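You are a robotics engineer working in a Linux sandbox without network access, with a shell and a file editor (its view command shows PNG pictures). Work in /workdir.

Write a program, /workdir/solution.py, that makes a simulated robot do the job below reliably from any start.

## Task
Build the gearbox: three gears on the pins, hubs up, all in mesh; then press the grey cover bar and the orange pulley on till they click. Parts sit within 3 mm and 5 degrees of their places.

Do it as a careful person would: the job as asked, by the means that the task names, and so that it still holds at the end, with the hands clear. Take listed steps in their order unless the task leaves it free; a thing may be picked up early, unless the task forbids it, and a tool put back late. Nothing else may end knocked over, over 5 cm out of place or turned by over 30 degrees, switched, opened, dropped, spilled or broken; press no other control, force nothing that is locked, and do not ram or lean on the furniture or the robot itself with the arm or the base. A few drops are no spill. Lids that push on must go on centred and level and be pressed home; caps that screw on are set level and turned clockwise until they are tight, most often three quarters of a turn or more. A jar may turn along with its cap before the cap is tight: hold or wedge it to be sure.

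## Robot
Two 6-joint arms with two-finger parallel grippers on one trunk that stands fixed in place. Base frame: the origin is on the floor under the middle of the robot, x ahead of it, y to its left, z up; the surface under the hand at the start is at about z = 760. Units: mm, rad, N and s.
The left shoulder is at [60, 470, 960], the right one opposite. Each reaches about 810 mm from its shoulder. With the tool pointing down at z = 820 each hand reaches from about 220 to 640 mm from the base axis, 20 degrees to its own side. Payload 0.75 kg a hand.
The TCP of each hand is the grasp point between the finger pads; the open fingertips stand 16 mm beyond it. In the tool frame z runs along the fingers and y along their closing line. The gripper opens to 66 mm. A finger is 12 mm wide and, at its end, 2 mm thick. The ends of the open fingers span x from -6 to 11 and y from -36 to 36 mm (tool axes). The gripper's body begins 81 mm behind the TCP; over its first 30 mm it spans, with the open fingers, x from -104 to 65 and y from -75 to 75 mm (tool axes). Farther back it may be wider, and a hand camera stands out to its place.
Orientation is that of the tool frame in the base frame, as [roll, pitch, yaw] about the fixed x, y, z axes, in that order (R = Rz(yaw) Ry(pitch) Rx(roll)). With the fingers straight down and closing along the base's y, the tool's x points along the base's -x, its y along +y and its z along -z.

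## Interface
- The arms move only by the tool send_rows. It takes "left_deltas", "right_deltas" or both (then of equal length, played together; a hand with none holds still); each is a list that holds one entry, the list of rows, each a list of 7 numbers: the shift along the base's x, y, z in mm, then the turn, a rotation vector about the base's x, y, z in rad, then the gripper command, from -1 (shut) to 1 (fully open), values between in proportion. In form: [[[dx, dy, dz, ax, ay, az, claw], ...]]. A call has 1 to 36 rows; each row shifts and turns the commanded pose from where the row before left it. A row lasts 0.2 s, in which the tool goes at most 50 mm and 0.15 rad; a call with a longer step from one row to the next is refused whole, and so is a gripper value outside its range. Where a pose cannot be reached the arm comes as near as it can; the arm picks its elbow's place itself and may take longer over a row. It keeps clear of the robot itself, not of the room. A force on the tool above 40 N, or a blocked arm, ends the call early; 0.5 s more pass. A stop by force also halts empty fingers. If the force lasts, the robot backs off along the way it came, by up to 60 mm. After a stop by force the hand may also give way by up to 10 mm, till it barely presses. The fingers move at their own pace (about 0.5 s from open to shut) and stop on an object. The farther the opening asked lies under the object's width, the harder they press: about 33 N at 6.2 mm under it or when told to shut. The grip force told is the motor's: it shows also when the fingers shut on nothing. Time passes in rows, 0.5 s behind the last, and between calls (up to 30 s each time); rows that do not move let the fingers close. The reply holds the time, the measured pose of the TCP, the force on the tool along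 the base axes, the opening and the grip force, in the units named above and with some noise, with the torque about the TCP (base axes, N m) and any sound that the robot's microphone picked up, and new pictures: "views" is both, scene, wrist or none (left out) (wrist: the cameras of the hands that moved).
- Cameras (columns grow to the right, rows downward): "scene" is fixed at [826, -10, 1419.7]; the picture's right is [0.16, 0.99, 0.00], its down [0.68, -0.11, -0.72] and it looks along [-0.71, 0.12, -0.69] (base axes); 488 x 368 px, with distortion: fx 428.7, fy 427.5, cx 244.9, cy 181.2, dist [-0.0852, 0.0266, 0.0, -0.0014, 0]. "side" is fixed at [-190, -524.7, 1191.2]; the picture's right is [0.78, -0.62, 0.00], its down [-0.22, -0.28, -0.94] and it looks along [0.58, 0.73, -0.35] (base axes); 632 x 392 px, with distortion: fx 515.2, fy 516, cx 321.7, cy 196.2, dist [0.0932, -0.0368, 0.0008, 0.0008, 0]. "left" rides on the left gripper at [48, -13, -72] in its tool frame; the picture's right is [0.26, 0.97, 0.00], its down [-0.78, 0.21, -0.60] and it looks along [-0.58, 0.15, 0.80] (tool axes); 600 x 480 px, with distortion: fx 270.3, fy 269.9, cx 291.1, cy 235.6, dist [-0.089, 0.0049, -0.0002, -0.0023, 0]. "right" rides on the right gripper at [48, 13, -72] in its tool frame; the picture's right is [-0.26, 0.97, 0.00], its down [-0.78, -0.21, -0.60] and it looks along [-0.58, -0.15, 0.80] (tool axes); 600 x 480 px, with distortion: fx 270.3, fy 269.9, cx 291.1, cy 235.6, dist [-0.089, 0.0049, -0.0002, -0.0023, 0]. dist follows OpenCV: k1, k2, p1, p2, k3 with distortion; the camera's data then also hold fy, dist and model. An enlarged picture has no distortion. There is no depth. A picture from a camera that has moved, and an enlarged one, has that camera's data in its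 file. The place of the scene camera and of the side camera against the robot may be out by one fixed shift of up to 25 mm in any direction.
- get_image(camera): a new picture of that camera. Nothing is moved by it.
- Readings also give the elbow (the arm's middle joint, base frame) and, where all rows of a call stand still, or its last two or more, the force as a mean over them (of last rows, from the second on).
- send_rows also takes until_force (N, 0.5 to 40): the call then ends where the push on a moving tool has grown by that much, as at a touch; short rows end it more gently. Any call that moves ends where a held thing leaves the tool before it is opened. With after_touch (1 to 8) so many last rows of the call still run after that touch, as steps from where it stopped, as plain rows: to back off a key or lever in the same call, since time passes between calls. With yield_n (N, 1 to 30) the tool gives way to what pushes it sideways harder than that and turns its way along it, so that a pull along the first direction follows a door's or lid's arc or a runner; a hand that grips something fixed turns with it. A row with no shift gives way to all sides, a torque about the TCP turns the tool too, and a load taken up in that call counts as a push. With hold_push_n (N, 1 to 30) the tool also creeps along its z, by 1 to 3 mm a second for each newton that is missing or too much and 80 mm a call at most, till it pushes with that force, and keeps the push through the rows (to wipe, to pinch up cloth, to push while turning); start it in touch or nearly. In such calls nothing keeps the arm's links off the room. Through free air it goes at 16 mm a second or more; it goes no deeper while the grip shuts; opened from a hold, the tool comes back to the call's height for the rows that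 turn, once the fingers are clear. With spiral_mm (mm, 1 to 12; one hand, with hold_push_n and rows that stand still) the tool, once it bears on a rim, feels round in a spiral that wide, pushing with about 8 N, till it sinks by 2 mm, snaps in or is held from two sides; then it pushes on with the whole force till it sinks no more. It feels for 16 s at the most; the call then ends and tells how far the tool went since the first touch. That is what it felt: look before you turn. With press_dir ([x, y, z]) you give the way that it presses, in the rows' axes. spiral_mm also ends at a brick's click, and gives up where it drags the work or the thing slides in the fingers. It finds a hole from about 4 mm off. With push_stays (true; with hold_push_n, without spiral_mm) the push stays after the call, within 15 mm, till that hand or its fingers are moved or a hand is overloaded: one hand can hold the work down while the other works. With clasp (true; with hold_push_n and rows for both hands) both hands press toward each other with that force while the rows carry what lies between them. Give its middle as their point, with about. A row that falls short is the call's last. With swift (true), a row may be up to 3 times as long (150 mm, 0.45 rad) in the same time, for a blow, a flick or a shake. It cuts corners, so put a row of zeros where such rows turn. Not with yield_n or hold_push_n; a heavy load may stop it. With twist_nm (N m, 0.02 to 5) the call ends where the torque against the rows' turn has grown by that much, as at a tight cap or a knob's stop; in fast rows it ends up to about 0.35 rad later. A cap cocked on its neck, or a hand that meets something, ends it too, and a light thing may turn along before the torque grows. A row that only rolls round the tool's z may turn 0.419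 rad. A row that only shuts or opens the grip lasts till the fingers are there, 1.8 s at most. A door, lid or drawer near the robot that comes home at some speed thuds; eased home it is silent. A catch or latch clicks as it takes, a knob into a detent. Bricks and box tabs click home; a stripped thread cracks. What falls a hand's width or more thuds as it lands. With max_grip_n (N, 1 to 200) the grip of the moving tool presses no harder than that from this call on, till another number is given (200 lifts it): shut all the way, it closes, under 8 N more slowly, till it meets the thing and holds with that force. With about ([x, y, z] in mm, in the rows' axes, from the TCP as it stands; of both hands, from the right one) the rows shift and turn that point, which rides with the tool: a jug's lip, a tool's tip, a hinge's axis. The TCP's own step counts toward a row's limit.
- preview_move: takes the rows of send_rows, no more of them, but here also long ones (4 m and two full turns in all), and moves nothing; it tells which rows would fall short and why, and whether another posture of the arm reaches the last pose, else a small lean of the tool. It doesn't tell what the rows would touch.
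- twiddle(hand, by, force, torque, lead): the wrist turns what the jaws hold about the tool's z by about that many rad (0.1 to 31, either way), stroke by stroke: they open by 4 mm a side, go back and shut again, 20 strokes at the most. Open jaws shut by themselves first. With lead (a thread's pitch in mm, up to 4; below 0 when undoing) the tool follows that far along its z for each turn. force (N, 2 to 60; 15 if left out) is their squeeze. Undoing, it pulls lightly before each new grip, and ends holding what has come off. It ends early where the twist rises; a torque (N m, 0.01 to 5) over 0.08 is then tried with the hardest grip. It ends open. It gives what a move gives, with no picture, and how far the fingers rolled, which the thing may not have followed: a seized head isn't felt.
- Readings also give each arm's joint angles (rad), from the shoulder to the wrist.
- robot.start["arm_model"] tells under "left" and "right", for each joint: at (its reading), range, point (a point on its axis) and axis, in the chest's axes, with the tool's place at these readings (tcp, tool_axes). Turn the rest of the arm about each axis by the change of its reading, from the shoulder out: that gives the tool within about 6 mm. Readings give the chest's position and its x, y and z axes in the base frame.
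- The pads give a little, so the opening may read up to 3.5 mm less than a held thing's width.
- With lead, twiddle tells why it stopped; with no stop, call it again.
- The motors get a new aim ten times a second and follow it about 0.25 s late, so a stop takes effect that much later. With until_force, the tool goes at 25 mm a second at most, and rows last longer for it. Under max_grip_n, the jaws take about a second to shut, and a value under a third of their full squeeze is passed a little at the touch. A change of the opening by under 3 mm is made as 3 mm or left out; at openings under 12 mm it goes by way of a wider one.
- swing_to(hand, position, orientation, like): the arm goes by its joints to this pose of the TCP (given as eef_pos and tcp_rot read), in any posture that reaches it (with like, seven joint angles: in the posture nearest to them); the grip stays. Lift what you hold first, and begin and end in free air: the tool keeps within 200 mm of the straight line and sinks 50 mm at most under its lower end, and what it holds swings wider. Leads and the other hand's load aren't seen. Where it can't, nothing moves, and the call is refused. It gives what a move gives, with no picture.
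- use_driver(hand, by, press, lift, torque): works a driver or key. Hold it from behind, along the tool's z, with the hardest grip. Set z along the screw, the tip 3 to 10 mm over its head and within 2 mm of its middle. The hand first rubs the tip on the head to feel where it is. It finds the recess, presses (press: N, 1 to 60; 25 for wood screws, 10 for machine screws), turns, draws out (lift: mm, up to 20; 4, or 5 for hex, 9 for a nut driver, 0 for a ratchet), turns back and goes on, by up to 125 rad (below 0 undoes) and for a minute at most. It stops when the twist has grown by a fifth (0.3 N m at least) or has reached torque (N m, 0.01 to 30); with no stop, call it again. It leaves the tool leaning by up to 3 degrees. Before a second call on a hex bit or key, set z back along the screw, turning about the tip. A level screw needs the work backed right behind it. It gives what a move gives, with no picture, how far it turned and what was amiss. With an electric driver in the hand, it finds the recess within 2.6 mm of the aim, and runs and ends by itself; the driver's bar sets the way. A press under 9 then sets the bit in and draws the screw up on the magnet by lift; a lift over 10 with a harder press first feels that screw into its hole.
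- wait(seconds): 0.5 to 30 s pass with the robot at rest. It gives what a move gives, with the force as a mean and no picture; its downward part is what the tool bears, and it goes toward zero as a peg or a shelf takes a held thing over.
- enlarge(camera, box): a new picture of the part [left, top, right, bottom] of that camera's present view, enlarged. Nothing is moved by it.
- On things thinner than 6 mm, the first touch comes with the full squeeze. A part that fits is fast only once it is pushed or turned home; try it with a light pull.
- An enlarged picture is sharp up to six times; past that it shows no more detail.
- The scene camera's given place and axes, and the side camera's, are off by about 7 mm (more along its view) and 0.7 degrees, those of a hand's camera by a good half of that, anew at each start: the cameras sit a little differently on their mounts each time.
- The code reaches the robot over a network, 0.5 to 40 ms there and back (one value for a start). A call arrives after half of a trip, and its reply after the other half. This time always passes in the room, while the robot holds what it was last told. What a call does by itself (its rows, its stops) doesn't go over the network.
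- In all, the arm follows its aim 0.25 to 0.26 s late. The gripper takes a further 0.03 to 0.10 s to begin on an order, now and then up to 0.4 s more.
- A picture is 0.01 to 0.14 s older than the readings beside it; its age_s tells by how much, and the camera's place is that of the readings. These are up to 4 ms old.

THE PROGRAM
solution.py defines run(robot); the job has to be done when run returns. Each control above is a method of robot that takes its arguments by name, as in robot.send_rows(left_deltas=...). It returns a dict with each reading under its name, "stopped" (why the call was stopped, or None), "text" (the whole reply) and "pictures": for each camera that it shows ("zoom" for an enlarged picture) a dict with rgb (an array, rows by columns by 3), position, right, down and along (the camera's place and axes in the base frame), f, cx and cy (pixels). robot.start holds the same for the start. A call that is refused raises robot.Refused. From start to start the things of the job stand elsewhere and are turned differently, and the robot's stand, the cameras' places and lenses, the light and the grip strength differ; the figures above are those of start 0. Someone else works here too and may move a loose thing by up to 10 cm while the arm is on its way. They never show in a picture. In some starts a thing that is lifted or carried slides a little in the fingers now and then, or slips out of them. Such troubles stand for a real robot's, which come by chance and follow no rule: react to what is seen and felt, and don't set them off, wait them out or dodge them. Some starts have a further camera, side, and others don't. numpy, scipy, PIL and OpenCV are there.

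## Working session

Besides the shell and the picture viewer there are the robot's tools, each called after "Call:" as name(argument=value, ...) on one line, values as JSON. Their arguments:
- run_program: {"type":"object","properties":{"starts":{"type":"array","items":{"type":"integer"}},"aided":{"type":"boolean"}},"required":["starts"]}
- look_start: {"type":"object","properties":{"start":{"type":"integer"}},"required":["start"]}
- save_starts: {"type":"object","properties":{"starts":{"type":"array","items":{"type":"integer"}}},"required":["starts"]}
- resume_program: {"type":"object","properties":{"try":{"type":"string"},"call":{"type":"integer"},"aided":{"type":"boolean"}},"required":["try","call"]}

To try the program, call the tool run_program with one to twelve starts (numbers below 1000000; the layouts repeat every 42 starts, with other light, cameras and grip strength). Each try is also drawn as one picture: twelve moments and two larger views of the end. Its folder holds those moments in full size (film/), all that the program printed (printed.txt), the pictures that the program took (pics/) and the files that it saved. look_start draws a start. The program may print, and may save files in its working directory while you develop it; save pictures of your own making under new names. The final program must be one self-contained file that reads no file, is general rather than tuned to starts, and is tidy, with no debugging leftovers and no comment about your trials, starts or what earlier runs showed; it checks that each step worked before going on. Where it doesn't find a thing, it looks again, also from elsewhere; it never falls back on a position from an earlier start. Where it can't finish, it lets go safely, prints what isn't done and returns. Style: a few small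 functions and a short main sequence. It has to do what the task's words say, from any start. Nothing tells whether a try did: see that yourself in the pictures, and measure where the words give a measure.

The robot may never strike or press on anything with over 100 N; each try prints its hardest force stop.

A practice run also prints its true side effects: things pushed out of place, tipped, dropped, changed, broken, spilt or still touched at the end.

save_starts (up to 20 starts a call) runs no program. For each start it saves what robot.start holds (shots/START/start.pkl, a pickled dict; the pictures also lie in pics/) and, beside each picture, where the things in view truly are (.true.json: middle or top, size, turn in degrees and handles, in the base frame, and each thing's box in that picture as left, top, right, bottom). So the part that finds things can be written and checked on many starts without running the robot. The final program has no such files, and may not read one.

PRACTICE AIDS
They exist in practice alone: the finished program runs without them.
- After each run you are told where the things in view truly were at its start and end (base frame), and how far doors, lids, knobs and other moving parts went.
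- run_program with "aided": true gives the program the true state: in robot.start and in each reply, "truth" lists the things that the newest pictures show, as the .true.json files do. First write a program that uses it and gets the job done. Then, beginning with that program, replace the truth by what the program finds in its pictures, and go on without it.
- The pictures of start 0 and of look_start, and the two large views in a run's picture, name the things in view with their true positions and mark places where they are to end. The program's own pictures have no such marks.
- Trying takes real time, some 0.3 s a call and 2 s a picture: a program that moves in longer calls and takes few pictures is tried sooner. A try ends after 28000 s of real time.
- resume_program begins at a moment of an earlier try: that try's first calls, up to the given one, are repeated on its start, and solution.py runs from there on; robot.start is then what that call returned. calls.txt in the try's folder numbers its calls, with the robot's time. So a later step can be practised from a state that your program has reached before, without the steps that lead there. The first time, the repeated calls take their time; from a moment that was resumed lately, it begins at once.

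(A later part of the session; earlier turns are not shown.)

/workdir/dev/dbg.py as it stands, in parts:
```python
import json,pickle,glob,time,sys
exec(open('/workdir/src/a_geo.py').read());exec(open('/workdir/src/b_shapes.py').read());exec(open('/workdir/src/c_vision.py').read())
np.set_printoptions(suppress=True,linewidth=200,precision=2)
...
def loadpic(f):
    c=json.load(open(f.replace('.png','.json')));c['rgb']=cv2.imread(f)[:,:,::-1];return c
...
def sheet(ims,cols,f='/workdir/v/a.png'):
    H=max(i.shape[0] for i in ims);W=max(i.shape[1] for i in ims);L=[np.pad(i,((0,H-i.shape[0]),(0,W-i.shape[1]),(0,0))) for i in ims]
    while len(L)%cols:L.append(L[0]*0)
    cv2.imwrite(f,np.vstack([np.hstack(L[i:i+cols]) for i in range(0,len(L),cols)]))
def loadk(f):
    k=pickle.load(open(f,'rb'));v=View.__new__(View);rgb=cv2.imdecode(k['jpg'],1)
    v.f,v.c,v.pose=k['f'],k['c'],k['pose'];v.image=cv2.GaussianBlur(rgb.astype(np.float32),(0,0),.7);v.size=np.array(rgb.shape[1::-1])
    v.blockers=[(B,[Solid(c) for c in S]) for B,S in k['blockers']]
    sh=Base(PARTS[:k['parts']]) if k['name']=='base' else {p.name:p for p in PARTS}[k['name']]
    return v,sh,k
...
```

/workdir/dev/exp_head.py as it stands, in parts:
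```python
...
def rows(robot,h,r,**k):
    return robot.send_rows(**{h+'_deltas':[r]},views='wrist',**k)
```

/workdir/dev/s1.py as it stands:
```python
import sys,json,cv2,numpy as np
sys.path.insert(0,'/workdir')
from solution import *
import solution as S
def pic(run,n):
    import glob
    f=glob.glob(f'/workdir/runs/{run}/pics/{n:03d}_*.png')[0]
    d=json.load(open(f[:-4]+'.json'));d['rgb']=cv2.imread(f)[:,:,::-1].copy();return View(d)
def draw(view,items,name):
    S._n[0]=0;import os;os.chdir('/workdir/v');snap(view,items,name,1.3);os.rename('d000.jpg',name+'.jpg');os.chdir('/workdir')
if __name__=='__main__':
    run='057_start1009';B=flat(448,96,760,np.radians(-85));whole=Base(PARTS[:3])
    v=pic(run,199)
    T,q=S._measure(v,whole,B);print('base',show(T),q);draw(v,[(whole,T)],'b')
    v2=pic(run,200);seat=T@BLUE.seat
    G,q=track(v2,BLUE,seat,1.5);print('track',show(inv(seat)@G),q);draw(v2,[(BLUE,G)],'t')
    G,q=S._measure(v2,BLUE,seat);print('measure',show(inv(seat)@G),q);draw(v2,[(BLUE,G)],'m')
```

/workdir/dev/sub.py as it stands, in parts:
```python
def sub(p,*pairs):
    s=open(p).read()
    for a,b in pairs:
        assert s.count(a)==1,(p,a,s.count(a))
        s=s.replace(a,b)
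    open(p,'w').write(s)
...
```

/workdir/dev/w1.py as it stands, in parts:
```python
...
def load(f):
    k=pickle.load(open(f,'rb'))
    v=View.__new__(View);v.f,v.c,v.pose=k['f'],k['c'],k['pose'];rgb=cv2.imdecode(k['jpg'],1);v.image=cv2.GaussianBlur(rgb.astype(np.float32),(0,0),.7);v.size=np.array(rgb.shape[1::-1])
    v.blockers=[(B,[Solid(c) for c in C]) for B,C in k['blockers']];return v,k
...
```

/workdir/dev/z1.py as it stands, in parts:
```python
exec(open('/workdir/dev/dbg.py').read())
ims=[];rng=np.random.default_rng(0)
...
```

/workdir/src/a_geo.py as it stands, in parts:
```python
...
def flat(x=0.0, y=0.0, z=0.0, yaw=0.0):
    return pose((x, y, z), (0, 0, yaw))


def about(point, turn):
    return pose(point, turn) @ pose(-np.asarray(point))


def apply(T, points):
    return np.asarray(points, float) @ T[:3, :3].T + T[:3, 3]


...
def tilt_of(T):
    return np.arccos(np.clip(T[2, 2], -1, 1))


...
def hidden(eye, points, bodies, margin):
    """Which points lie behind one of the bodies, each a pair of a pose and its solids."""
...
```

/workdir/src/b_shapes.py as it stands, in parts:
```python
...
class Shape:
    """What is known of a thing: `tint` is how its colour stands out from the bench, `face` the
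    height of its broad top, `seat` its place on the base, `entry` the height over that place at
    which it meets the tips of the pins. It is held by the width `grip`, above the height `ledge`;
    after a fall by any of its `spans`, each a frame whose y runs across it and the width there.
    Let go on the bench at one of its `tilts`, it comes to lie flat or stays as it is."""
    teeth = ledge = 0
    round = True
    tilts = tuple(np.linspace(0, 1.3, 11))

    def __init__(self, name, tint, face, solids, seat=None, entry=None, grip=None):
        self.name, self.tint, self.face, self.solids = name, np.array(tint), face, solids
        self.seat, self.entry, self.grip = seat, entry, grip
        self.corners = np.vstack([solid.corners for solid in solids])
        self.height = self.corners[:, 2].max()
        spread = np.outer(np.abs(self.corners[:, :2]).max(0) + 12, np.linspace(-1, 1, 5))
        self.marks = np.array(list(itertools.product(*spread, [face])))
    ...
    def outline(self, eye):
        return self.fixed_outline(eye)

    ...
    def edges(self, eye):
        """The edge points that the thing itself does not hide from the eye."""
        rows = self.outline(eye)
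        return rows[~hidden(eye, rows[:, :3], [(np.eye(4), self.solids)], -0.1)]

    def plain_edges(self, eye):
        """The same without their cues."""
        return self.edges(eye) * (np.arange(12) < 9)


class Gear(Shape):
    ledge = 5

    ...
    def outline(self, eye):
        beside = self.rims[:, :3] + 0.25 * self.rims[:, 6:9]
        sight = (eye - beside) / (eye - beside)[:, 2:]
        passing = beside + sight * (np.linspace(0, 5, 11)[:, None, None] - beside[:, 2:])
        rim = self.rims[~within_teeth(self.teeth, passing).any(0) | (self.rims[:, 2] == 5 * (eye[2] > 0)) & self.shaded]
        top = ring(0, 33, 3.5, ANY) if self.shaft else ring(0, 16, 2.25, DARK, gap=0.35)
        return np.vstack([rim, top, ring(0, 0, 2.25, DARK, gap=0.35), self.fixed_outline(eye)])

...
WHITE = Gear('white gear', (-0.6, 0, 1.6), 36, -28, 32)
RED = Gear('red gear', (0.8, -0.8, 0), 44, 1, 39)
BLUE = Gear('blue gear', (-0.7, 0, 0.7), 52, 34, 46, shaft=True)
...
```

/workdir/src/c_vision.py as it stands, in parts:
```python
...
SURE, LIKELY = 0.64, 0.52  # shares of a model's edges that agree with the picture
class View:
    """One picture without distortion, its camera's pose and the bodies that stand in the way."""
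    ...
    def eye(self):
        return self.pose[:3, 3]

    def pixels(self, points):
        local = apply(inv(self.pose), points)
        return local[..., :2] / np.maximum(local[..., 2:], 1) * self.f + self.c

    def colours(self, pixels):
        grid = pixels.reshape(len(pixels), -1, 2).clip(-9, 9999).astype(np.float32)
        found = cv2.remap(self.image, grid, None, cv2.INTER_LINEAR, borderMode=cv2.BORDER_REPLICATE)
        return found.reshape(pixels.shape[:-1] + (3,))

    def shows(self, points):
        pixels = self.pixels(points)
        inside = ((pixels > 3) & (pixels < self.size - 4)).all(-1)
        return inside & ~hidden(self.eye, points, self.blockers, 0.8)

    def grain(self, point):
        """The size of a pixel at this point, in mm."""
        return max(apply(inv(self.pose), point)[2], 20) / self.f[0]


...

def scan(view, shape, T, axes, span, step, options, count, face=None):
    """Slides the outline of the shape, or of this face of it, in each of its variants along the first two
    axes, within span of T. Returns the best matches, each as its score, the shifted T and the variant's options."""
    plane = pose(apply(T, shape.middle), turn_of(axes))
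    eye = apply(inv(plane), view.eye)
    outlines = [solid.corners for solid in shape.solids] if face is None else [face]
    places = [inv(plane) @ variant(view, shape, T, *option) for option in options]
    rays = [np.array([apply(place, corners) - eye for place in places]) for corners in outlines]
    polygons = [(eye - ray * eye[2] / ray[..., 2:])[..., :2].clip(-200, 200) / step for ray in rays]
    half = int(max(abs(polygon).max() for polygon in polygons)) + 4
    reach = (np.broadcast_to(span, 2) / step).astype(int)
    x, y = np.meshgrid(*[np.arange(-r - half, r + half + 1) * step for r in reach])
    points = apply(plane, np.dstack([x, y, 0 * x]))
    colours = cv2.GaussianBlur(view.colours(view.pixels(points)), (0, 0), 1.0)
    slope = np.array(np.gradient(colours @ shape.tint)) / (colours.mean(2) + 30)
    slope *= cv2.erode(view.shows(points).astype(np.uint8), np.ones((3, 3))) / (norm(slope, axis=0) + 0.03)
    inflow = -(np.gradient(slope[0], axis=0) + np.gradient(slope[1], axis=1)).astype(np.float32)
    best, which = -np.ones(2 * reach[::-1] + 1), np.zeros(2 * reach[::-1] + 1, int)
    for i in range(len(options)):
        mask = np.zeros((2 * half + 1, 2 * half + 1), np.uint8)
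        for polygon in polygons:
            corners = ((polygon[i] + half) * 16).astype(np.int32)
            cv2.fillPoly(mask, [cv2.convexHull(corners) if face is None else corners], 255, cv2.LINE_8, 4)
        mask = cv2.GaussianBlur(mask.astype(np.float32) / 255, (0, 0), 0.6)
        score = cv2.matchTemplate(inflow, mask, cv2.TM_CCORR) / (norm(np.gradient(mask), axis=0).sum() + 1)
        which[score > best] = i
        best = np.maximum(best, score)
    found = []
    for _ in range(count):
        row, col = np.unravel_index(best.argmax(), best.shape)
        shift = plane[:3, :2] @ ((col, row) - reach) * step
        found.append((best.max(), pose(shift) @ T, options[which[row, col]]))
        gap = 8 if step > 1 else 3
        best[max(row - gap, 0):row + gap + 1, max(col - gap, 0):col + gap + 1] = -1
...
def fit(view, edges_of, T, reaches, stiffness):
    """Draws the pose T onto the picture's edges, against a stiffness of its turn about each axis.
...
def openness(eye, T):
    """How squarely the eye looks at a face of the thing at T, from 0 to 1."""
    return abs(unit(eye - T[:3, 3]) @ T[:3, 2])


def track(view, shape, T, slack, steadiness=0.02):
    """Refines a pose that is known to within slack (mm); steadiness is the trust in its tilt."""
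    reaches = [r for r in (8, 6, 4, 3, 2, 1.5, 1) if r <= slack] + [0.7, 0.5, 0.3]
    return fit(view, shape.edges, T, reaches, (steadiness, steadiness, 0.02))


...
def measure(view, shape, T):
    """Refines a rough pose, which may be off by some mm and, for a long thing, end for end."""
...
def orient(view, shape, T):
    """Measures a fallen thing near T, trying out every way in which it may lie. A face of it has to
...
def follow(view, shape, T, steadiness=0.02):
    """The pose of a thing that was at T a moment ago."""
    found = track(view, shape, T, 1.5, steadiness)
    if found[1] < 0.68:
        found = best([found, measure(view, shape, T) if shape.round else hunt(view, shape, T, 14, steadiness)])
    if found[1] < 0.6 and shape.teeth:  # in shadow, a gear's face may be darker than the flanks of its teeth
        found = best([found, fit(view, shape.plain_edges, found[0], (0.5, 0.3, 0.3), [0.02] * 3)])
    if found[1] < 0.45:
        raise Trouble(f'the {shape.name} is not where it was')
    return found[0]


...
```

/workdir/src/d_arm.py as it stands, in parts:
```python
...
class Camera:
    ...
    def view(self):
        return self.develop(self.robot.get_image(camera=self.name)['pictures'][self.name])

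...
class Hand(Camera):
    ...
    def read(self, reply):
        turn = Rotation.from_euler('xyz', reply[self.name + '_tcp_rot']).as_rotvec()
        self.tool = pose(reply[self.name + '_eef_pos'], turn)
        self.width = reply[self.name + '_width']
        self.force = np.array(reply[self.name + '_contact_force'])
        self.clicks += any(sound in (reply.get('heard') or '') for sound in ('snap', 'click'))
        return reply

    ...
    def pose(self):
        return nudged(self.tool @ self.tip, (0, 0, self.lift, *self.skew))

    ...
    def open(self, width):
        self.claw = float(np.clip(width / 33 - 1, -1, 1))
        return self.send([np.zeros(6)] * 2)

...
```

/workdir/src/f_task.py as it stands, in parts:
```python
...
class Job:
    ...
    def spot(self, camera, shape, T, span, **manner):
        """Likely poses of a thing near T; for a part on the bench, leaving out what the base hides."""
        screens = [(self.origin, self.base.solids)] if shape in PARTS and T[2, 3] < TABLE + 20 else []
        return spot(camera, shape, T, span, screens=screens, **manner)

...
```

```bash
cd /workdir; cat > dev/z2.py <<'E'
import os;os.environ['OMP_NUM_THREADS']=os.environ['OPENBLAS_NUM_THREADS']='1'
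exec(open('/workdir/dev/dbg.py').read());cv2.setNumThreads(1)
from multiprocessing import Pool
def cases():
    L=[]
    for f in sorted(glob.glob('/workdir/runs/042_*/z*zoom*.pkl')+glob.glob('/workdir/runs/065_*/z*zoom*.pkl')+glob.glob('/workdir/runs/064_*/z*zoom*.pkl')):
        k=pickle.load(open(f,'rb'))
        if 'gear' in k['name']:L.append((f,k['name']))
    return L
def tag(f):return f.split('start')[1].replace('.pkl','').replace('zoom','')
def one(f):
    v,sh,k=loadk(f);t=k['truth'];c=np.array(t['centre']);t0=time.time()
    F=loadk(f.replace('hzoom','hand').replace('zoom','full'))[0]
    class C:view=staticmethod(lambda:F)
    G=list(spot(C,sh,flat(400,0,770),(220,400),fallen=True)) if 'hzoom' not in f else list(spot(C,sh,flat(*(c-sh.middle)),95,fallen=True))
    d=[norm(F.pixels(apply(g,sh.middle))-F.pixels(c))*F.grain(c) for g in G];i=int(np.argmin(d))
    g=G[i] if d[i]<22 else flat(*(c-sh.middle))
    t1=time.time();T,q=orient(v,sh,g);t2=time.time()
    e=apply(T,sh.middle)-c;ok=abs(np.degrees(tilt_of(T))-t['tilt'])<9 and norm(e)<28
    s=f"{tag(f):14} {sh.name[:5]} cand {i} {d[i]:3.0f} true {t['tilt']:3} got {np.degrees(tilt_of(T)):3.0f} q {q:.2f} open {openness(v.eye,T):.2f} {'ok ' if ok else 'BAD'} {e.round()} {t2-t1:.1f}s"
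    x=np.clip(v.pixels(c).astype(int),150,v.size-150);im=draw(v,[(sh,T)],1)[x[1]-150:x[1]+150,x[0]-150:x[0]+150].copy()
    cv2.putText(im,f"{tag(f)} {t['tilt']} {np.degrees(tilt_of(T)):.0f} {q:.2f}",(2,14),0,.5,(0,255,255),1)
    return dict(f=f,name=sh.name,s=s,ok=ok,q=q,T=T,im=im,seen=d[i]<22,g=g)
if __name__=='__main__':
    out=sys.argv[1];fs=[f for f,n in cases() if len(sys.argv)<3 or any(a in f or a in n for a in sys.argv[2:])]
    with Pool(2) as p:R=p.map(one,fs,1)
    pickle.dump(R,open(f'/workdir/v/{out}.pkl','wb'));open(f'/workdir/v/{out}.txt','w').write('\n'.join(r['s'] for r in R)+'\n')
    for n in('white','red','blue'):
        X=[r for r in R if n in r['name']]
        print(n,len(X),'spotted',sum(r['seen'] for r in X),'right',sum(r['ok'] for r in X),'right&sure',sum(r['ok'] and r['q']>SURE for r in X),'wrong&sure',sum(not r['ok'] and r['q']>SURE for r in X))
E
cat > dev/mk4212.py <<'E'
exec(open('/workdir/dev/s1.py').read().split("if __name__")[0])
t=dict(name='white gear',centre=[350,-208,770.],tilt=135);run='064_start4212'
import glob
def st(n,kind):
    v=pic(run,n);pickle.dump(dict(jpg=cv2.imencode('.jpg',v.raw,[1,97])[1],f=v.f,c=v.c,pose=v.pose,blockers=[],name='white gear',parts=0,truth=t),open(f'/workdir/runs/{run}/z00_{kind}.pkl','wb'))
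prev=lambda n:max(int(f.split('/')[-1].split('_')[0]) for f in glob.glob(f'/workdir/runs/{run}/pics/*_right.png') if int(f.split('/')[-1].split('_')[0])<n)
for i,n in enumerate((124,129,264)):st(n,f'hzoom{i}');st(prev(n),f'hand{i}')
st(163,'zoom');st(152,'full')
E
python3 dev/mk4212.py; time python3 dev/z2.py zb0; grep white v/zb0.txt | cut -c1-90
```

```text
white 77 spotted 74 right 73 right&sure 71 wrong&sure 0
red 29 spotted 29 right 27 right&sure 27 wrong&sure 0
blue 21 spotted 19 right 15 right&sure 12 wrong&sure 0
1/z00_h0       white cand 0   0 true 134 got  46 q 0.42 open 0.59 BAD [-5.  2.  6.] 3.0s
1/z00_h1       white cand 0   4 true 134 got 134 q 0.78 open 0.46 ok  [-4. -3.  5.] 3.1s
1/z00_         white cand 0  10 true 134 got 134 q 0.85 open 0.78 ok  [-6.  4.  5.] 2.6s
4212/z00_h0    white cand 1   8 true 135 got 134 q 0.69 open 0.63 ok  [ 2. -9.  5.] 2.9s
4212/z00_h1    white cand 0  18 true 135 got  22 q 0.19 open 0.56 BAD [ 65.   0. -24.] 2.7
4212/z00_h2    white cand 2  12 true 135 got  91 q 0.32 open 0.38 BAD [ 19. -14. -16.] 2.8
4212/z00_      white cand 2  92 true 135 got 127 q 0.62 open 0.83 ok  [ 0.  1. 19.] 2.6s
6000/z00_h0    white cand 0   0 true  25 got  26 q 0.94 open 0.92 ok  [ 2. -2. -3.] 3.0s
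6000/z00_h1    white cand 0   3 true  25 got  26 q 0.97 open 0.87 ok  [ 4.  2. -4.] 3.2s
6000/z00_h2    white cand 0   5 true  25 got  26 q 0.93 open 0.98 ok  [-1. -4. -1.] 3.1s
6000/z00_h3    white cand 0   2 true  25 got  26 q 0.94 open 0.98 ok  [ 0. -3. -3.] 2.9s
6000/z00_h4    white cand 0   3 true  25 got  25 q 0.97 open 0.81 ok  [ 4.  3. -3.] 2.9s
6000/z00_h5    white cand 0   5 true  25 got  26 q 0.88 open 0.98 ok  [-5. -3. -1.] 3.2s
6000/z00_      white cand 0   3 true  25 got  24 q 0.94 open 0.71 ok  [ 1.  3. -0.] 2.7s
6001/z00_h0    white cand 0   7 true 180 got 177 q 0.87 open 0.97 ok  [-5. -2.  3.] 3.2s
6001/z00_h1    white cand 0   5 true 180 got 177 q 0.85 open 0.99 ok  [-2. -3.  3.] 3.1s
6001/z00_h2    white cand 0   6 true 180 got 176 q 0.85 open 0.98 ok  [-7. -1.  4.] 3.3s
6001/z00_h3    white cand 0   8 true 180 got 178 q 0.89 open 0.97 ok  [-7. -5.  1.] 3.1s
6001/z00_h4    white cand 0   3 true 180 got 179 q 0.86 open 0.97 ok  [ 2. -2.  3.] 3.1s
6001/z00_h5    white cand 0   7 true 180 got 177 q 0.88 open 0.99 ok  [-7. -2.  3.] 3.3s
6001/z00_      white cand 0  11 true 180 got 179 q 0.93 open 0.82 ok  [ 5. -6. 13.] 2.7s
6003/z00_h0    white cand 0  14 true 135 got 135 q 0.96 open 0.62 ok  [-10.  -9.   6.] 3.2
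6003/z00_h1    white cand 0  16 true 135 got 135 q 0.97 open 0.73 ok  [-10. -12.   5.] 3.2
6003/z00_h2    white cand 0   9 true 135 got 135 q 0.94 open 0.56 ok  [-7. -6.  5.] 3.0s
6003/z00_h3    white cand 0  19 true 135 got 138 q 0.96 open 0.75 ok  [-16. -10.   3.] 3.1
6003/z00_h4    white cand 0  18 true 135 got 135 q 0.38 open 0.73 ok  [ -8. -17.   6.] 3.0
6003/z00_h5    white cand 0   9 true 135 got 136 q 0.93 open 0.67 ok  [-8. -5.  5.] 3.3s
6003/z00_      white cand 1  10 true 135 got 135 q 0.97 open 0.57 ok  [ 3. -4. 10.] 2.9s
6004/z00_h0    white cand 1   2 true  23 got  23 q 0.93 open 0.84 ok  [ 0.  1. -4.] 3.1s
6004/z00_h1    white cand 2   2 true  23 got  24 q 0.90 open 0.88 ok  [-4.  0. -4.] 3.2s
6004/z00_h2    white cand 0   7 true  23 got  23 q 0.90 open 0.86 ok  [ 4. -1. -4.] 3.1s
6004/z00_h3    white cand 0   3 true  23 got  23 q 0.88 open 0.88 ok  [ 1.  2. -4.] 3.0s
6004/z00_h4    white cand 0   8 true  23 got  23 q 0.87 open 0.92 ok  [ 6. -4. -5.] 3.1s
6004/z00_h5    white cand 1   7 true  23 got  24 q 0.90 open 0.95 ok  [-8. -4. -4.] 3.0s
6004/z00_      white cand 4 126 true  23 got  23 q 0.87 open 0.58 ok  [ 2. -5.  1.] 2.7s
6005/z00_h0    white cand 0   2 true 180 got 179 q 0.92 open 0.99 ok  [-1. -3.  7.] 3.1s
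6005/z00_h1    white cand 0   3 true 180 got 177 q 0.88 open 0.98 ok  [ 1. -2.  7.] 2.9s
6005/z00_h2    white cand 0   5 true 180 got 179 q 0.83 open 0.97 ok  [-6. -1.  7.] 3.2s
6005/z00_h3    white cand 0   6 true 180 got 177 q 0.88 open 0.98 ok  [-4. -2.  7.] 3.0s
6005/z00_h4    white cand 0   6 true 180 got 179 q 0.91 open 0.96 ok  [-5.  2.  8.] 2.9s
6005/z00_h5    white cand 0   4 true 180 got 179 q 0.93 open 0.92 ok  [ 2. -1.  6.] 2.9s
6005/z00_      white cand 0  10 true 180 got 179 q 0.93 open 0.80 ok  [12.  1. 12.] 2.6s
6006/z00_h0    white cand 0   4 true 135 got 135 q 0.94 open 0.55 ok  [ 3. -3.  6.] 2.8s
6006/z00_h1    white cand 0   4 true 135 got  67 q 0.37 open 0.57 BAD [4. 1. 7.] 3.0s
6006/z00_h2    white cand 0   6 true 135 got 135 q 0.94 open 0.56 ok  [ 2. -4.  6.] 2.9s
6006/z00_h3    white cand 0   4 true 135 got 135 q 0.89 open 0.81 ok  [ 0. -1.  8.] 2.9s
6006/z00_h4    white cand 0   3 true 135 got 135 q 0.94 open 0.60 ok  [ 0. -2.  7.] 2.9s
6006/z00_h5    white cand 0   5 true 135 got 134 q 0.95 open 0.55 ok  [ 2. -3.  5.] 2.9s
6006/z00_      white cand 2 268 true 135 got 136 q 0.78 open 0.30 ok  [8. 4. 8.] 2.7s
6007/z00_h0    white cand 0   8 true 180 got 178 q 0.90 open 0.98 ok  [-5. -7.  9.] 3.3s
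6007/z00_h1    white cand 0   9 true 180 got 178 q 0.91 open 0.97 ok  [-2. -9.  8.] 3.3s
6007/z00_h2    white cand 0   8 true 180 got 177 q 0.92 open 0.99 ok  [-7. -3.  9.] 3.4s
6007/z00_h3    white cand 0  11 true 180 got 178 q 0.92 open 0.95 ok  [-5. -6. 13.] 3.1s
6007/z00_h4    white cand 0   5 true 180 got 175 q 0.85 open 0.99 ok  [-4.  1. 11.] 3.2s
6007/z00_h5    white cand 0  13 true 180 got 179 q 0.93 open 0.96 ok  [  1. -10.   9.] 3.1
6007/z00_      white cand 0  11 true 180 got 179 q 0.91 open 0.93 ok  [-3.  5. 13.] 2.5s
6008/z00_h0    white cand 1  11 true 135 got 135 q 0.85 open 0.78 ok  [-10.   0.   6.] 2.9
6008/z00_h1    white cand 0   9 true 135 got 135 q 0.92 open 0.76 ok  [-8. -6.  6.] 2.8s
6008/z00_h2    white cand 0   7 true 135 got 135 q 0.93 open 0.79 ok  [-8.  4.  6.] 2.8s
6008/z00_h3    white cand 1   9 true 135 got 135 q 0.87 open 0.70 ok  [-6. -0.  5.] 2.7s
6008/z00_h4    white cand 2   8 true 135 got 136 q 0.83 open 0.77 ok  [-4. -4.  5.] 2.9s
6008/z00_h5    white cand 0   4 true 135 got 134 q 0.91 open 0.83 ok  [-4.  2.  8.] 2.7s
6008/z00_      white cand 4  13 true 135 got 135 q 0.85 open 0.55 ok  [ 2. 12. 11.] 2.5s
6009/z00_h0    white cand 0   6 true   0 got   0 q 0.92 open 0.85 ok  [-2. -3. -5.] 2.8s
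6009/z00_h1    white cand 0   7 true   0 got   1 q 0.96 open 0.91 ok  [-0. -6. -3.] 3.0s
6009/z00_h2    white cand 0   6 true   0 got   1 q 0.93 open 0.90 ok  [-2.  1. -8.] 2.9s
6009/z00_h3    white cand 0   2 true   0 got   2 q 0.91 open 0.97 ok  [-0. -1. -6.] 2.9s
6009/z00_h4    white cand 0   5 true   0 got   1 q 0.95 open 0.91 ok  [ 2. -4. -4.] 3.0s
6009/z00_h5    white cand 0   4 true   0 got   1 q 0.96 open 0.93 ok  [ 1.  2. -5.] 3.2s
6009/z00_      white cand 0   5 true   0 got   0 q 0.93 open 0.81 ok  [-5. -6. -0.] 2.6s
6011/z00_h0    white cand 0   8 true 180 got 179 q 0.94 open 0.91 ok  [-2.  8.  5.] 2.9s
6011/z00_h1    white cand 0   9 true 180 got 179 q 0.94 open 0.96 ok  [-1.  7.  8.] 3.2s
6011/z00_h2    white cand 0   5 true 180 got 178 q 0.93 open 0.91 ok  [-3.  7.  4.] 3.0s
6011/z00_h3    white cand 0   8 true 180 got 178 q 0.93 open 0.94 ok  [2. 7. 9.] 2.8s
6011/z00_h4    white cand 0  10 true 180 got 178 q 0.92 open 0.94 ok  [-1.  8.  7.] 3.1s
6011/z00_h5    white cand 0   4 true 180 got 178 q 0.95 open 0.88 ok  [-2.  6.  8.] 2.9s
6011/z00_      white cand 0   8 true 180 got 180 q 0.94 open 0.84 ok  [-1. -2.  8.] 2.6s
real	3m28.786s
user	6m48.509s
sys	0m0.817s
```

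```bash
cd /workdir; cat dev/sub.py; grep -v white v/zb0.txt | grep -v "q 0.[789].* ok" | cut -c1-90; python3 - <<'E'
exec(open('/workdir/dev/dbg.py').read())
R=pickle.load(open('v/zb0.pkl','rb'))
sheet([r['im'] for r in R if not(r['ok'] and r['q']>.7)],6)
E
```

```text
def sub(p,*pairs):
    s=open(p).read()
    for a,b in pairs:
        assert s.count(a)==1,(p,a,s.count(a))
        s=s.replace(a,b)
    open(p,'w').write(s)
def block(p,start,end,new):
    s=open(p).read();assert s.count(start)==1,(start,s.count(start));i=s.index(start);j=s.index(end,i+1)
    open(p,'w').write(s[:i]+new+s[j:])
1/z01_h0       red g cand 0  14 true  67 got  80 q 0.16 open 0.59 BAD [-3. 16.  7.] 3.3s
1/z01_h1       red g cand 3   7 true  67 got  71 q 0.11 open 0.73 BAD [ 12.   8. -26.] 3.3
2/z00_h0       blue  cand 1  10 true  52 got  80 q 0.22 open 0.31 BAD [ -3.  12. -17.] 4.0
2/z00_h1       blue  cand 1  10 true  52 got  85 q 0.14 open 0.27 BAD [  0.   1. -16.] 4.0
7/z01_         blue  cand 0   8 true 128 got  51 q 0.43 open 0.34 BAD [-3. -6.  6.] 3.2s
9/z00_         red g cand 0   5 true 144 got 143 q 0.68 open 0.91 ok  [0. 2. 5.] 3.0s
9/z01_         blue  cand 0  11 true 128 got 129 q 0.60 open 0.45 ok  [-10.   0.   6.] 3.5
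6003/z01_h0    blue  cand 1  11 true  42 got  42 q 0.68 open 0.43 ok  [ 10. -13. -11.] 4.1
6003/z01_h1    blue  cand 3   6 true  42 got  42 q 0.65 open 0.37 ok  [  4. -11. -12.] 4.3
6003/z01_h2    blue  cand 2  15 true  42 got  38 q 0.35 open 0.78 ok  [ 13. -17.  -8.] 4.3
6003/z01_      blue  cand 0  22 true  42 got  44 q 0.15 open 0.79 BAD [ 100. -124. -134.] 
6004/z01_h1    blue  cand 0  10 true 127 got 103 q 0.22 open 0.29 BAD [-12.   3.  30.] 3.9
6004/z01_h2    blue  cand 0  18 true 127 got 131 q 0.44 open 0.80 ok  [ 0. 17.  8.] 4.6s
6004/z01_      blue  cand 1 110 true 127 got  52 q 0.13 open 0.64 BAD [-11. -75.  59.] 3.4
```

View /workdir/v/a.png

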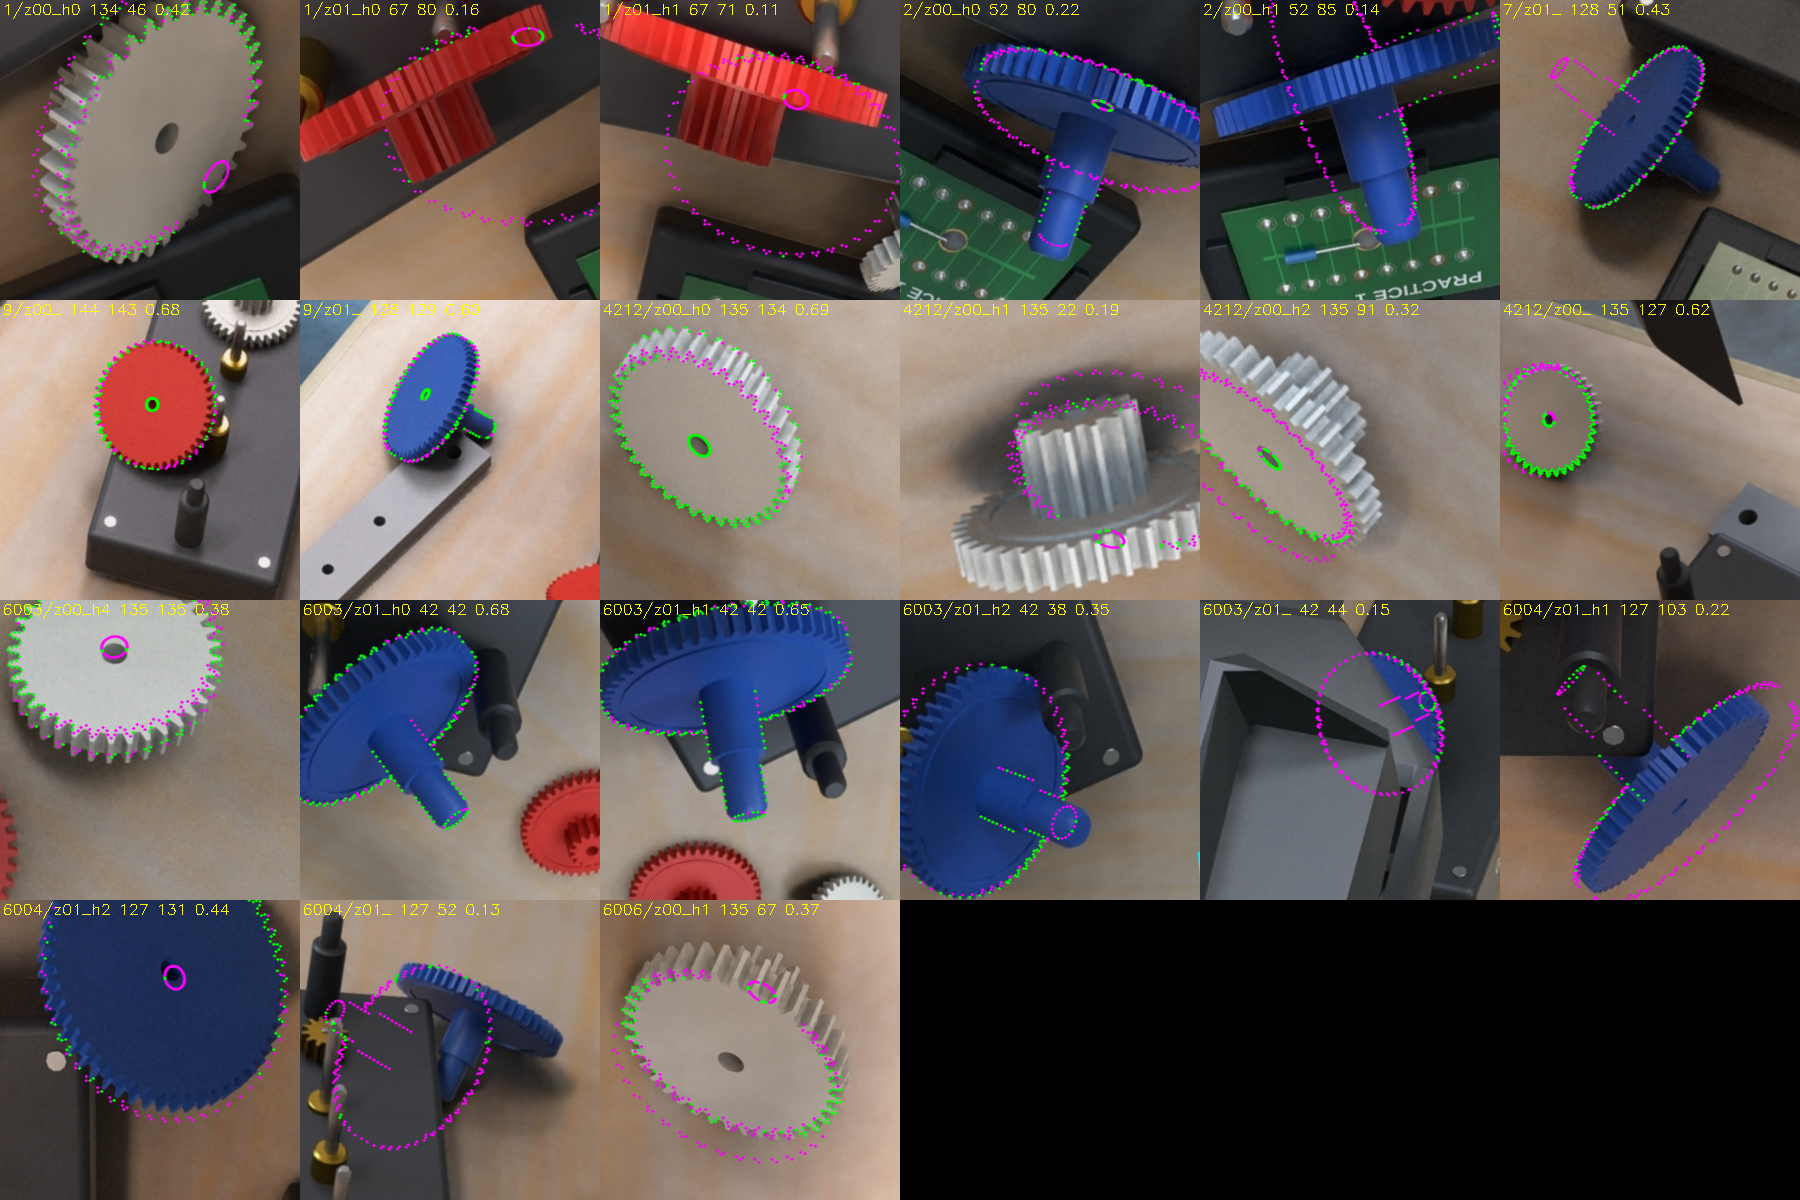

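```bash
cd /workdir; python3 - <<'E'
exec(open('dev/sub.py').read())
sub('src/b_shapes.py',
("    round = True\n    tilts","    round = cued = True\n    tilts"),
("""        rows = self.outline(eye)
        return rows[~hidden(eye, rows[:, :3], [(np.eye(4), self.solids)], -0.1)]

    def plain_edges(self, eye):
        \"\"\"The same without their cues.\"\"\"
        return self.edges(eye) * (np.arange(12) < 9)
""","""        rows = self.outline(eye)
        rows[:, 9:] *= self.cued
        return rows[~hidden(eye, rows[:, :3], [(np.eye(4), self.solids)], -0.1)]

    def plain(self):
        \"\"\"The same shape with no cues, for where it lies in shade.\"\"\"
        twin = copy.copy(self)
        twin.cued = False
        return twin
"""))
sub('src/c_vision.py',
("""    slope = np.array(np.gradient(colours @ shape.tint)) / (colours.mean(2) + 30)
    slope *= cv2.erode(view.shows(points).astype(np.uint8), np.ones((3, 3))) / (norm(slope, axis=0) + 0.03)
    inflow = -(np.gradient(slope[0], axis=0) + np.gradient(slope[1], axis=1)).astype(np.float32)
""","""    slope = slopes(colours @ shape.tint, shape.cued) / (colours.mean(2, keepdims=True) + 30)
    shown = cv2.erode(view.shows(points).astype(np.uint8), np.ones((3, 3)))
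    slope *= (shown / (norm(slope, axis=2) + 0.03))[..., None]
"""),
("""        mask = cv2.GaussianBlur(mask.astype(np.float32) / 255, (0, 0), 0.6)
        score = cv2.matchTemplate(inflow, mask, cv2.TM_CCORR) / (norm(np.gradient(mask), axis=0).sum() + 1)
""","""        border = slopes(cv2.GaussianBlur(mask.astype(np.float32) / 255, (0, 0), 0.6), shape.cued)
        score = cv2.matchTemplate(slope, border, cv2.TM_CCORR) / (norm(border, axis=2).sum() + 1)
"""),
("def scan(view,","""def slopes(image, signed):
    \"\"\"The image's gradient. Unless signed, its angle is doubled, which makes a rise and a fall alike.\"\"\"
    x, y = np.gradient(image)
    return np.dstack([x, y] if signed else [x * x - y * y, 2 * x * y] / (np.hypot(x, y) + 1e-9)).astype(np.float32)


def scan(view,"""),
("fit(view, shape.plain_edges,","fit(view, shape.plain().edges,"),
)
E
cat > dev/z3.py <<'E'
exec(open('/workdir/dev/z2.py').read().split("if __name__")[0])
def two(r):
    v,sh,k=loadk(r['f']);t=k['truth'];c=np.array(t['centre']);o=''
    ims=[]
    for s in(sh,sh.plain()):
        t1=time.time();T,q=orient(v,s,r['g']);e=apply(T,sh.middle)-c;ok=abs(np.degrees(tilt_of(T))-t['tilt'])<9 and norm(e)<28
        o+=f" | {np.degrees(tilt_of(T)):3.0f} q {q:.2f} {'ok ' if ok else 'BAD'} {time.time()-t1:.1f}s"
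    im=cv2.resize(draw(v,[(s,T)],1),(300,240));cv2.putText(im,f"{tag(r['f'])} {t['tilt']} {np.degrees(tilt_of(T)):.0f} {q:.2f}",(2,14),0,.5,(0,255,255),1)
    return f"{tag(r['f']):14} {sh.name[:5]} true {t['tilt']:3} old {r['q']:.2f}"+o,im
R=pickle.load(open('v/zb0.pkl','rb'));R=[r for r in R if not(r['ok'] and r['q']>.7)]
with Pool(2) as p:X=p.map(two,R,1)
print('\n'.join(x[0] for x in X));sheet([x[1] for x in X],6)
E
python3 dev/z3.py
```

```text
1/z00_h0       white true 134 old 0.42 |  46 q 0.42 BAD 5.1s | 134 q 0.88 ok  5.2s
1/z01_h0       red g true  67 old 0.16 |  80 q 0.16 BAD 6.1s | 101 q 0.20 BAD 6.3s
1/z01_h1       red g true  67 old 0.11 |  71 q 0.11 BAD 5.9s |  81 q 0.26 BAD 6.2s
2/z00_h0       blue  true  52 old 0.22 |  80 q 0.22 BAD 7.4s |  81 q 0.27 BAD 8.0s
2/z00_h1       blue  true  52 old 0.14 |  85 q 0.14 BAD 7.7s |  91 q 0.27 BAD 7.5s
7/z01_         blue  true 128 old 0.43 |  51 q 0.43 BAD 6.4s | 124 q 0.42 BAD 6.9s
9/z00_         red g true 144 old 0.68 | 143 q 0.68 ok  5.7s | 144 q 0.85 ok  5.7s
9/z01_         blue  true 128 old 0.60 | 129 q 0.60 ok  6.8s | 129 q 0.82 ok  6.4s
4212/z00_h0    white true 135 old 0.69 | 134 q 0.69 ok  4.6s | 134 q 0.89 ok  4.7s
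4212/z00_h1    white true 135 old 0.19 |  22 q 0.19 BAD 4.4s |  14 q 0.26 BAD 4.8s
4212/z00_h2    white true 135 old 0.32 |  91 q 0.32 BAD 4.7s | 134 q 0.77 ok  4.6s
4212/z00_      white true 135 old 0.62 | 127 q 0.62 ok  4.3s | 134 q 0.80 ok  4.6s
6003/z00_h4    white true 135 old 0.38 | 135 q 0.38 ok  4.6s | 135 q 0.95 ok  4.9s
6003/z01_h0    blue  true  42 old 0.68 |  42 q 0.68 ok  6.2s |  42 q 0.79 ok  6.5s
6003/z01_h1    blue  true  42 old 0.65 |  42 q 0.65 ok  6.8s |  42 q 0.72 ok  6.9s
6003/z01_h2    blue  true  42 old 0.35 |  38 q 0.35 ok  7.2s |  51 q 0.28 BAD 7.1s
6003/z01_      blue  true  42 old 0.15 |  44 q 0.15 BAD 5.8s | 136 q 0.26 BAD 5.7s
6004/z01_h1    blue  true 127 old 0.22 | 103 q 0.22 BAD 5.9s |  92 q 0.15 BAD 6.4s
6004/z01_h2    blue  true 127 old 0.44 | 131 q 0.44 ok  7.6s | 129 q 0.88 ok  7.7s
6004/z01_      blue  true 127 old 0.13 |  52 q 0.13 BAD 5.8s |  52 q 0.18 BAD 6.5s
6006/z00_h1    white true 135 old 0.37 |  67 q 0.37 BAD 4.7s | 135 q 0.93 ok  5.1s
```

```bash
cd /workdir; sed -i 's/T,q=orient(v,sh,g)/T,q=orient(v,sh.plain() if os.environ.get("PL") else sh,g)/' dev/z2.py; time PL=1 python3 dev/z2.py zb1; python3 - <<'E'
import pickle
A=pickle.load(open('v/zb0.pkl','rb'));B=pickle.load(open('v/zb1.pkl','rb'))
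for a,b in zip(A,B):
    if not(b['ok'] and b['q']>.72):print(b['s'][:75],'| old',a['ok'],round(a['q'],2))
E
```

```text
white 77 spotted 74 right 70 right&sure 68 wrong&sure 4
red 29 spotted 29 right 24 right&sure 23 wrong&sure 0
blue 21 spotted 19 right 14 right&sure 14 wrong&sure 0
1/z00_h1       white cand 0   4 true 134 got  46 q 0.64 open 0.48 BAD [-4.  | old True 0.78
1/z01_h0       red g cand 0  14 true  67 got 101 q 0.20 open 0.28 BAD [-13. | old False 0.16
1/z01_h1       red g cand 3   7 true  67 got  81 q 0.26 open 0.59 BAD [ 11. | old False 0.11
2/z00_h0       blue  cand 1  10 true  52 got  81 q 0.27 open 0.34 BAD [ -4. | old False 0.22
2/z00_h1       blue  cand 1  10 true  52 got  91 q 0.27 open 0.65 BAD [-26. | old False 0.14
7/z01_         blue  cand 0   8 true 128 got 124 q 0.42 open 0.26 BAD [-18. | old False 0.43
9/z00_h0       red g cand 0   4 true 144 got 149 q 0.50 open 0.91 ok  [-1.  | old True 0.9
4212/z00_h1    white cand 0  18 true 135 got  14 q 0.26 open 0.68 BAD [ 73. | old False 0.19
6001/z00_h0    white cand 0   7 true 180 got 168 q 0.67 open 0.99 BAD [-5.  | old True 0.87
6001/z01_      red g cand 0   7 true  12 got  63 q 0.53 open 0.90 BAD [ 1.  | old True 0.73
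6003/z01_h1    blue  cand 3   6 true  42 got  42 q 0.72 open 0.38 ok  [  4. | old True 0.65
6003/z01_h2    blue  cand 2  15 true  42 got  51 q 0.28 open 0.89 BAD [  3. | old True 0.35
6003/z01_      blue  cand 0  22 true  42 got 136 q 0.26 open 0.77 BAD [ 16. | old False 0.15
6004/z01_h1    blue  cand 0  10 true 127 got  92 q 0.15 open 0.57 BAD [-4.  | old False 0.22
6004/z01_      blue  cand 1 110 true 127 got  52 q 0.18 open 0.64 BAD [-15. | old False 0.13
6006/z00_      white cand 2 268 true 135 got 135 q 0.54 open 0.28 ok  [8. 5 | old True 0.78
6006/z01_      red g cand 0   6 true  13 got 124 q 0.50 open 0.92 BAD [ 0.  | old True 0.81
6007/z00_h0    white cand 0   8 true 180 got 170 q 0.81 open 1.00 BAD [-5.  | old True 0.9
6008/z00_h3    white cand 1   9 true 135 got  46 q 0.51 open 0.70 BAD [-6.  | old True 0.87
6008/z00_h5    white cand 0   4 true 135 got 128 q 0.34 open 0.76 ok  [-4.  | old True 0.91
6008/z01_      red g cand 0   8 true  12 got 118 q 0.45 open 0.82 BAD [17.  | old True 0.72
6009/z00_h1    white cand 0   7 true   0 got 179 q 0.85 open 0.90 BAD [-0.  | old True 0.96
6009/z00_h4    white cand 0   5 true   0 got 171 q 0.47 open 0.94 BAD [ 3.  | old True 0.95
real	6m4.698s
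user	11m53.811s
sys	0m0.824s
```

```bash
cd /workdir; cat > dev/z4.py <<'E'
exec(open('/workdir/dev/z2.py').read().split("if __name__")[0])
def two(a):
    f,sh=a;v=View(loadpic(f));ray=v.pose[:3,:3]@np.r_[(v.size/2-v.c)/v.f,1];g=v.eye+ray*(768-v.eye[2])/ray[2]
    if ray[2]>-.2:return 0,f,sh.name,np.zeros((240,300,3),np.uint8)
    T,q=orient(v,sh.plain(),flat(*g))
    im=cv2.resize(draw(v,[(sh,T)],1),(300,240));cv2.putText(im,f"{f[-13:-9]} {sh.name[:4]} {np.degrees(tilt_of(T)):.0f} {q:.2f}",(2,14),0,.5,(0,255,255),1)
    return q,f,sh.name,im
fs=sorted(f for f in glob.glob('/workdir/runs/064_start4212/pics/*_zoom.png') if 130<int(f.split('/')[-1].split('_')[0])<345)
rng=np.random.default_rng(0);fs=rng.choice(fs,80,replace=False)
with Pool(2) as p:X=p.map(two,[(f,(WHITE,WHITE,RED,BLUE)[i%4]) for i,f in enumerate(fs)],1)
X.sort(key=lambda x:-x[0]);print([round(x[0],2) for x in X]);sheet([x[3] for x in X[:12]],6)
E
time python3 dev/z4.py
```

```text
[np.float64(0.92), np.float64(0.82), np.float64(0.77), np.float64(0.48), np.float64(0.44), np.float64(0.33), np.float64(0.31), np.float64(0.31), np.float64(0.3), np.float64(0.28), np.float64(0.23), np.float64(0.22), np.float64(0.22), np.float64(0.22), np.float64(0.21), np.float64(0.21), np.float64(0.19), np.float64(0.18), np.float64(0.18), np.float64(0.18), np.float64(0.18), np.float64(0.18), np.float64(0.17), np.float64(0.17), np.float64(0.17), np.float64(0.16), np.float64(0.16), np.float64(0.16), np.float64(0.15), np.float64(0.15), np.float64(0.15), np.float64(0.15), np.float64(0.15), np.float64(0.15), np.float64(0.15), np.float64(0.15), np.float64(0.14), np.float64(0.14), np.float64(0.14), np.float64(0.14), np.float64(0.14), np.float64(0.14), np.float64(0.13), np.float64(0.13), np.float64(0.13), np.float64(0.12), np.float64(0.12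), np.float64(0.12), np.float64(0.12), np.float64(0.12), np.float64(0.11), np.float64(0.11), np.float64(0.11), np.float64(0.11), np.float64(0.1), np.float64(0.1), np.float64(0.1), np.float64(0.09), np.float64(0.09), np.float64(0.08), np.float64(0.08), np.float64(0.07), np.float64(0.07), np.float64(0.05), np.float64(0.05), np.float64(0.05), np.float64(0.05), np.float64(0.04), np.float64(0.04), np.float64(0.03), np.float64(0.02), np.float64(0.01), 0.0, 0.0, 0.0, 0.0, 0.0, 0.0, 0.0, 0.0]
real	4m2.195s
user	7m45.904s
sys	0m0.546s
```

View /workdir/v/a.png

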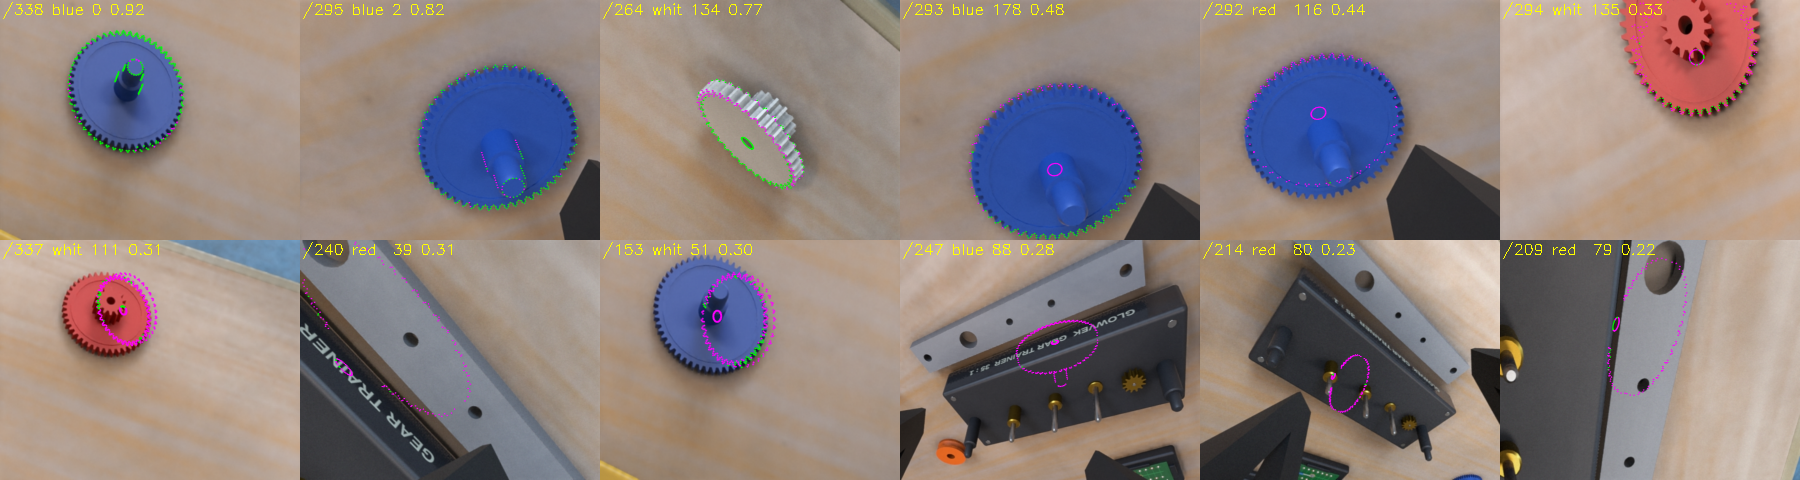

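```bash
cd /workdir; cat > dev/z5.py <<'E'
exec(open('/workdir/dev/z2.py').read().split("if __name__")[0])
B=pickle.load(open('v/zb1.pkl','rb'));ims=[]
for r in B:
    if tag(r['f']) in('6009/z00_h1','1/z00_h1','6007/z00_h0'):
        v,sh,k=loadk(r['f']);p=sh.plain();G=r['T'];F=G@about(sh.middle,(np.pi,0,0))
        for T,q in((G,r['q']),track(v,p,F,1),measure(v,p,F),measure(v,p,G)):
            im=cv2.resize(draw(v,[(p,T)],1),(480,384));cv2.putText(im,f"{tag(r['f'])} {np.degrees(tilt_of(T)):.0f} {q:.2f}",(2,14),0,.5,(0,255,255),1);ims.append(im)
sheet(ims,4)
E
python3 dev/z5.py
```

```text
(no output)
```

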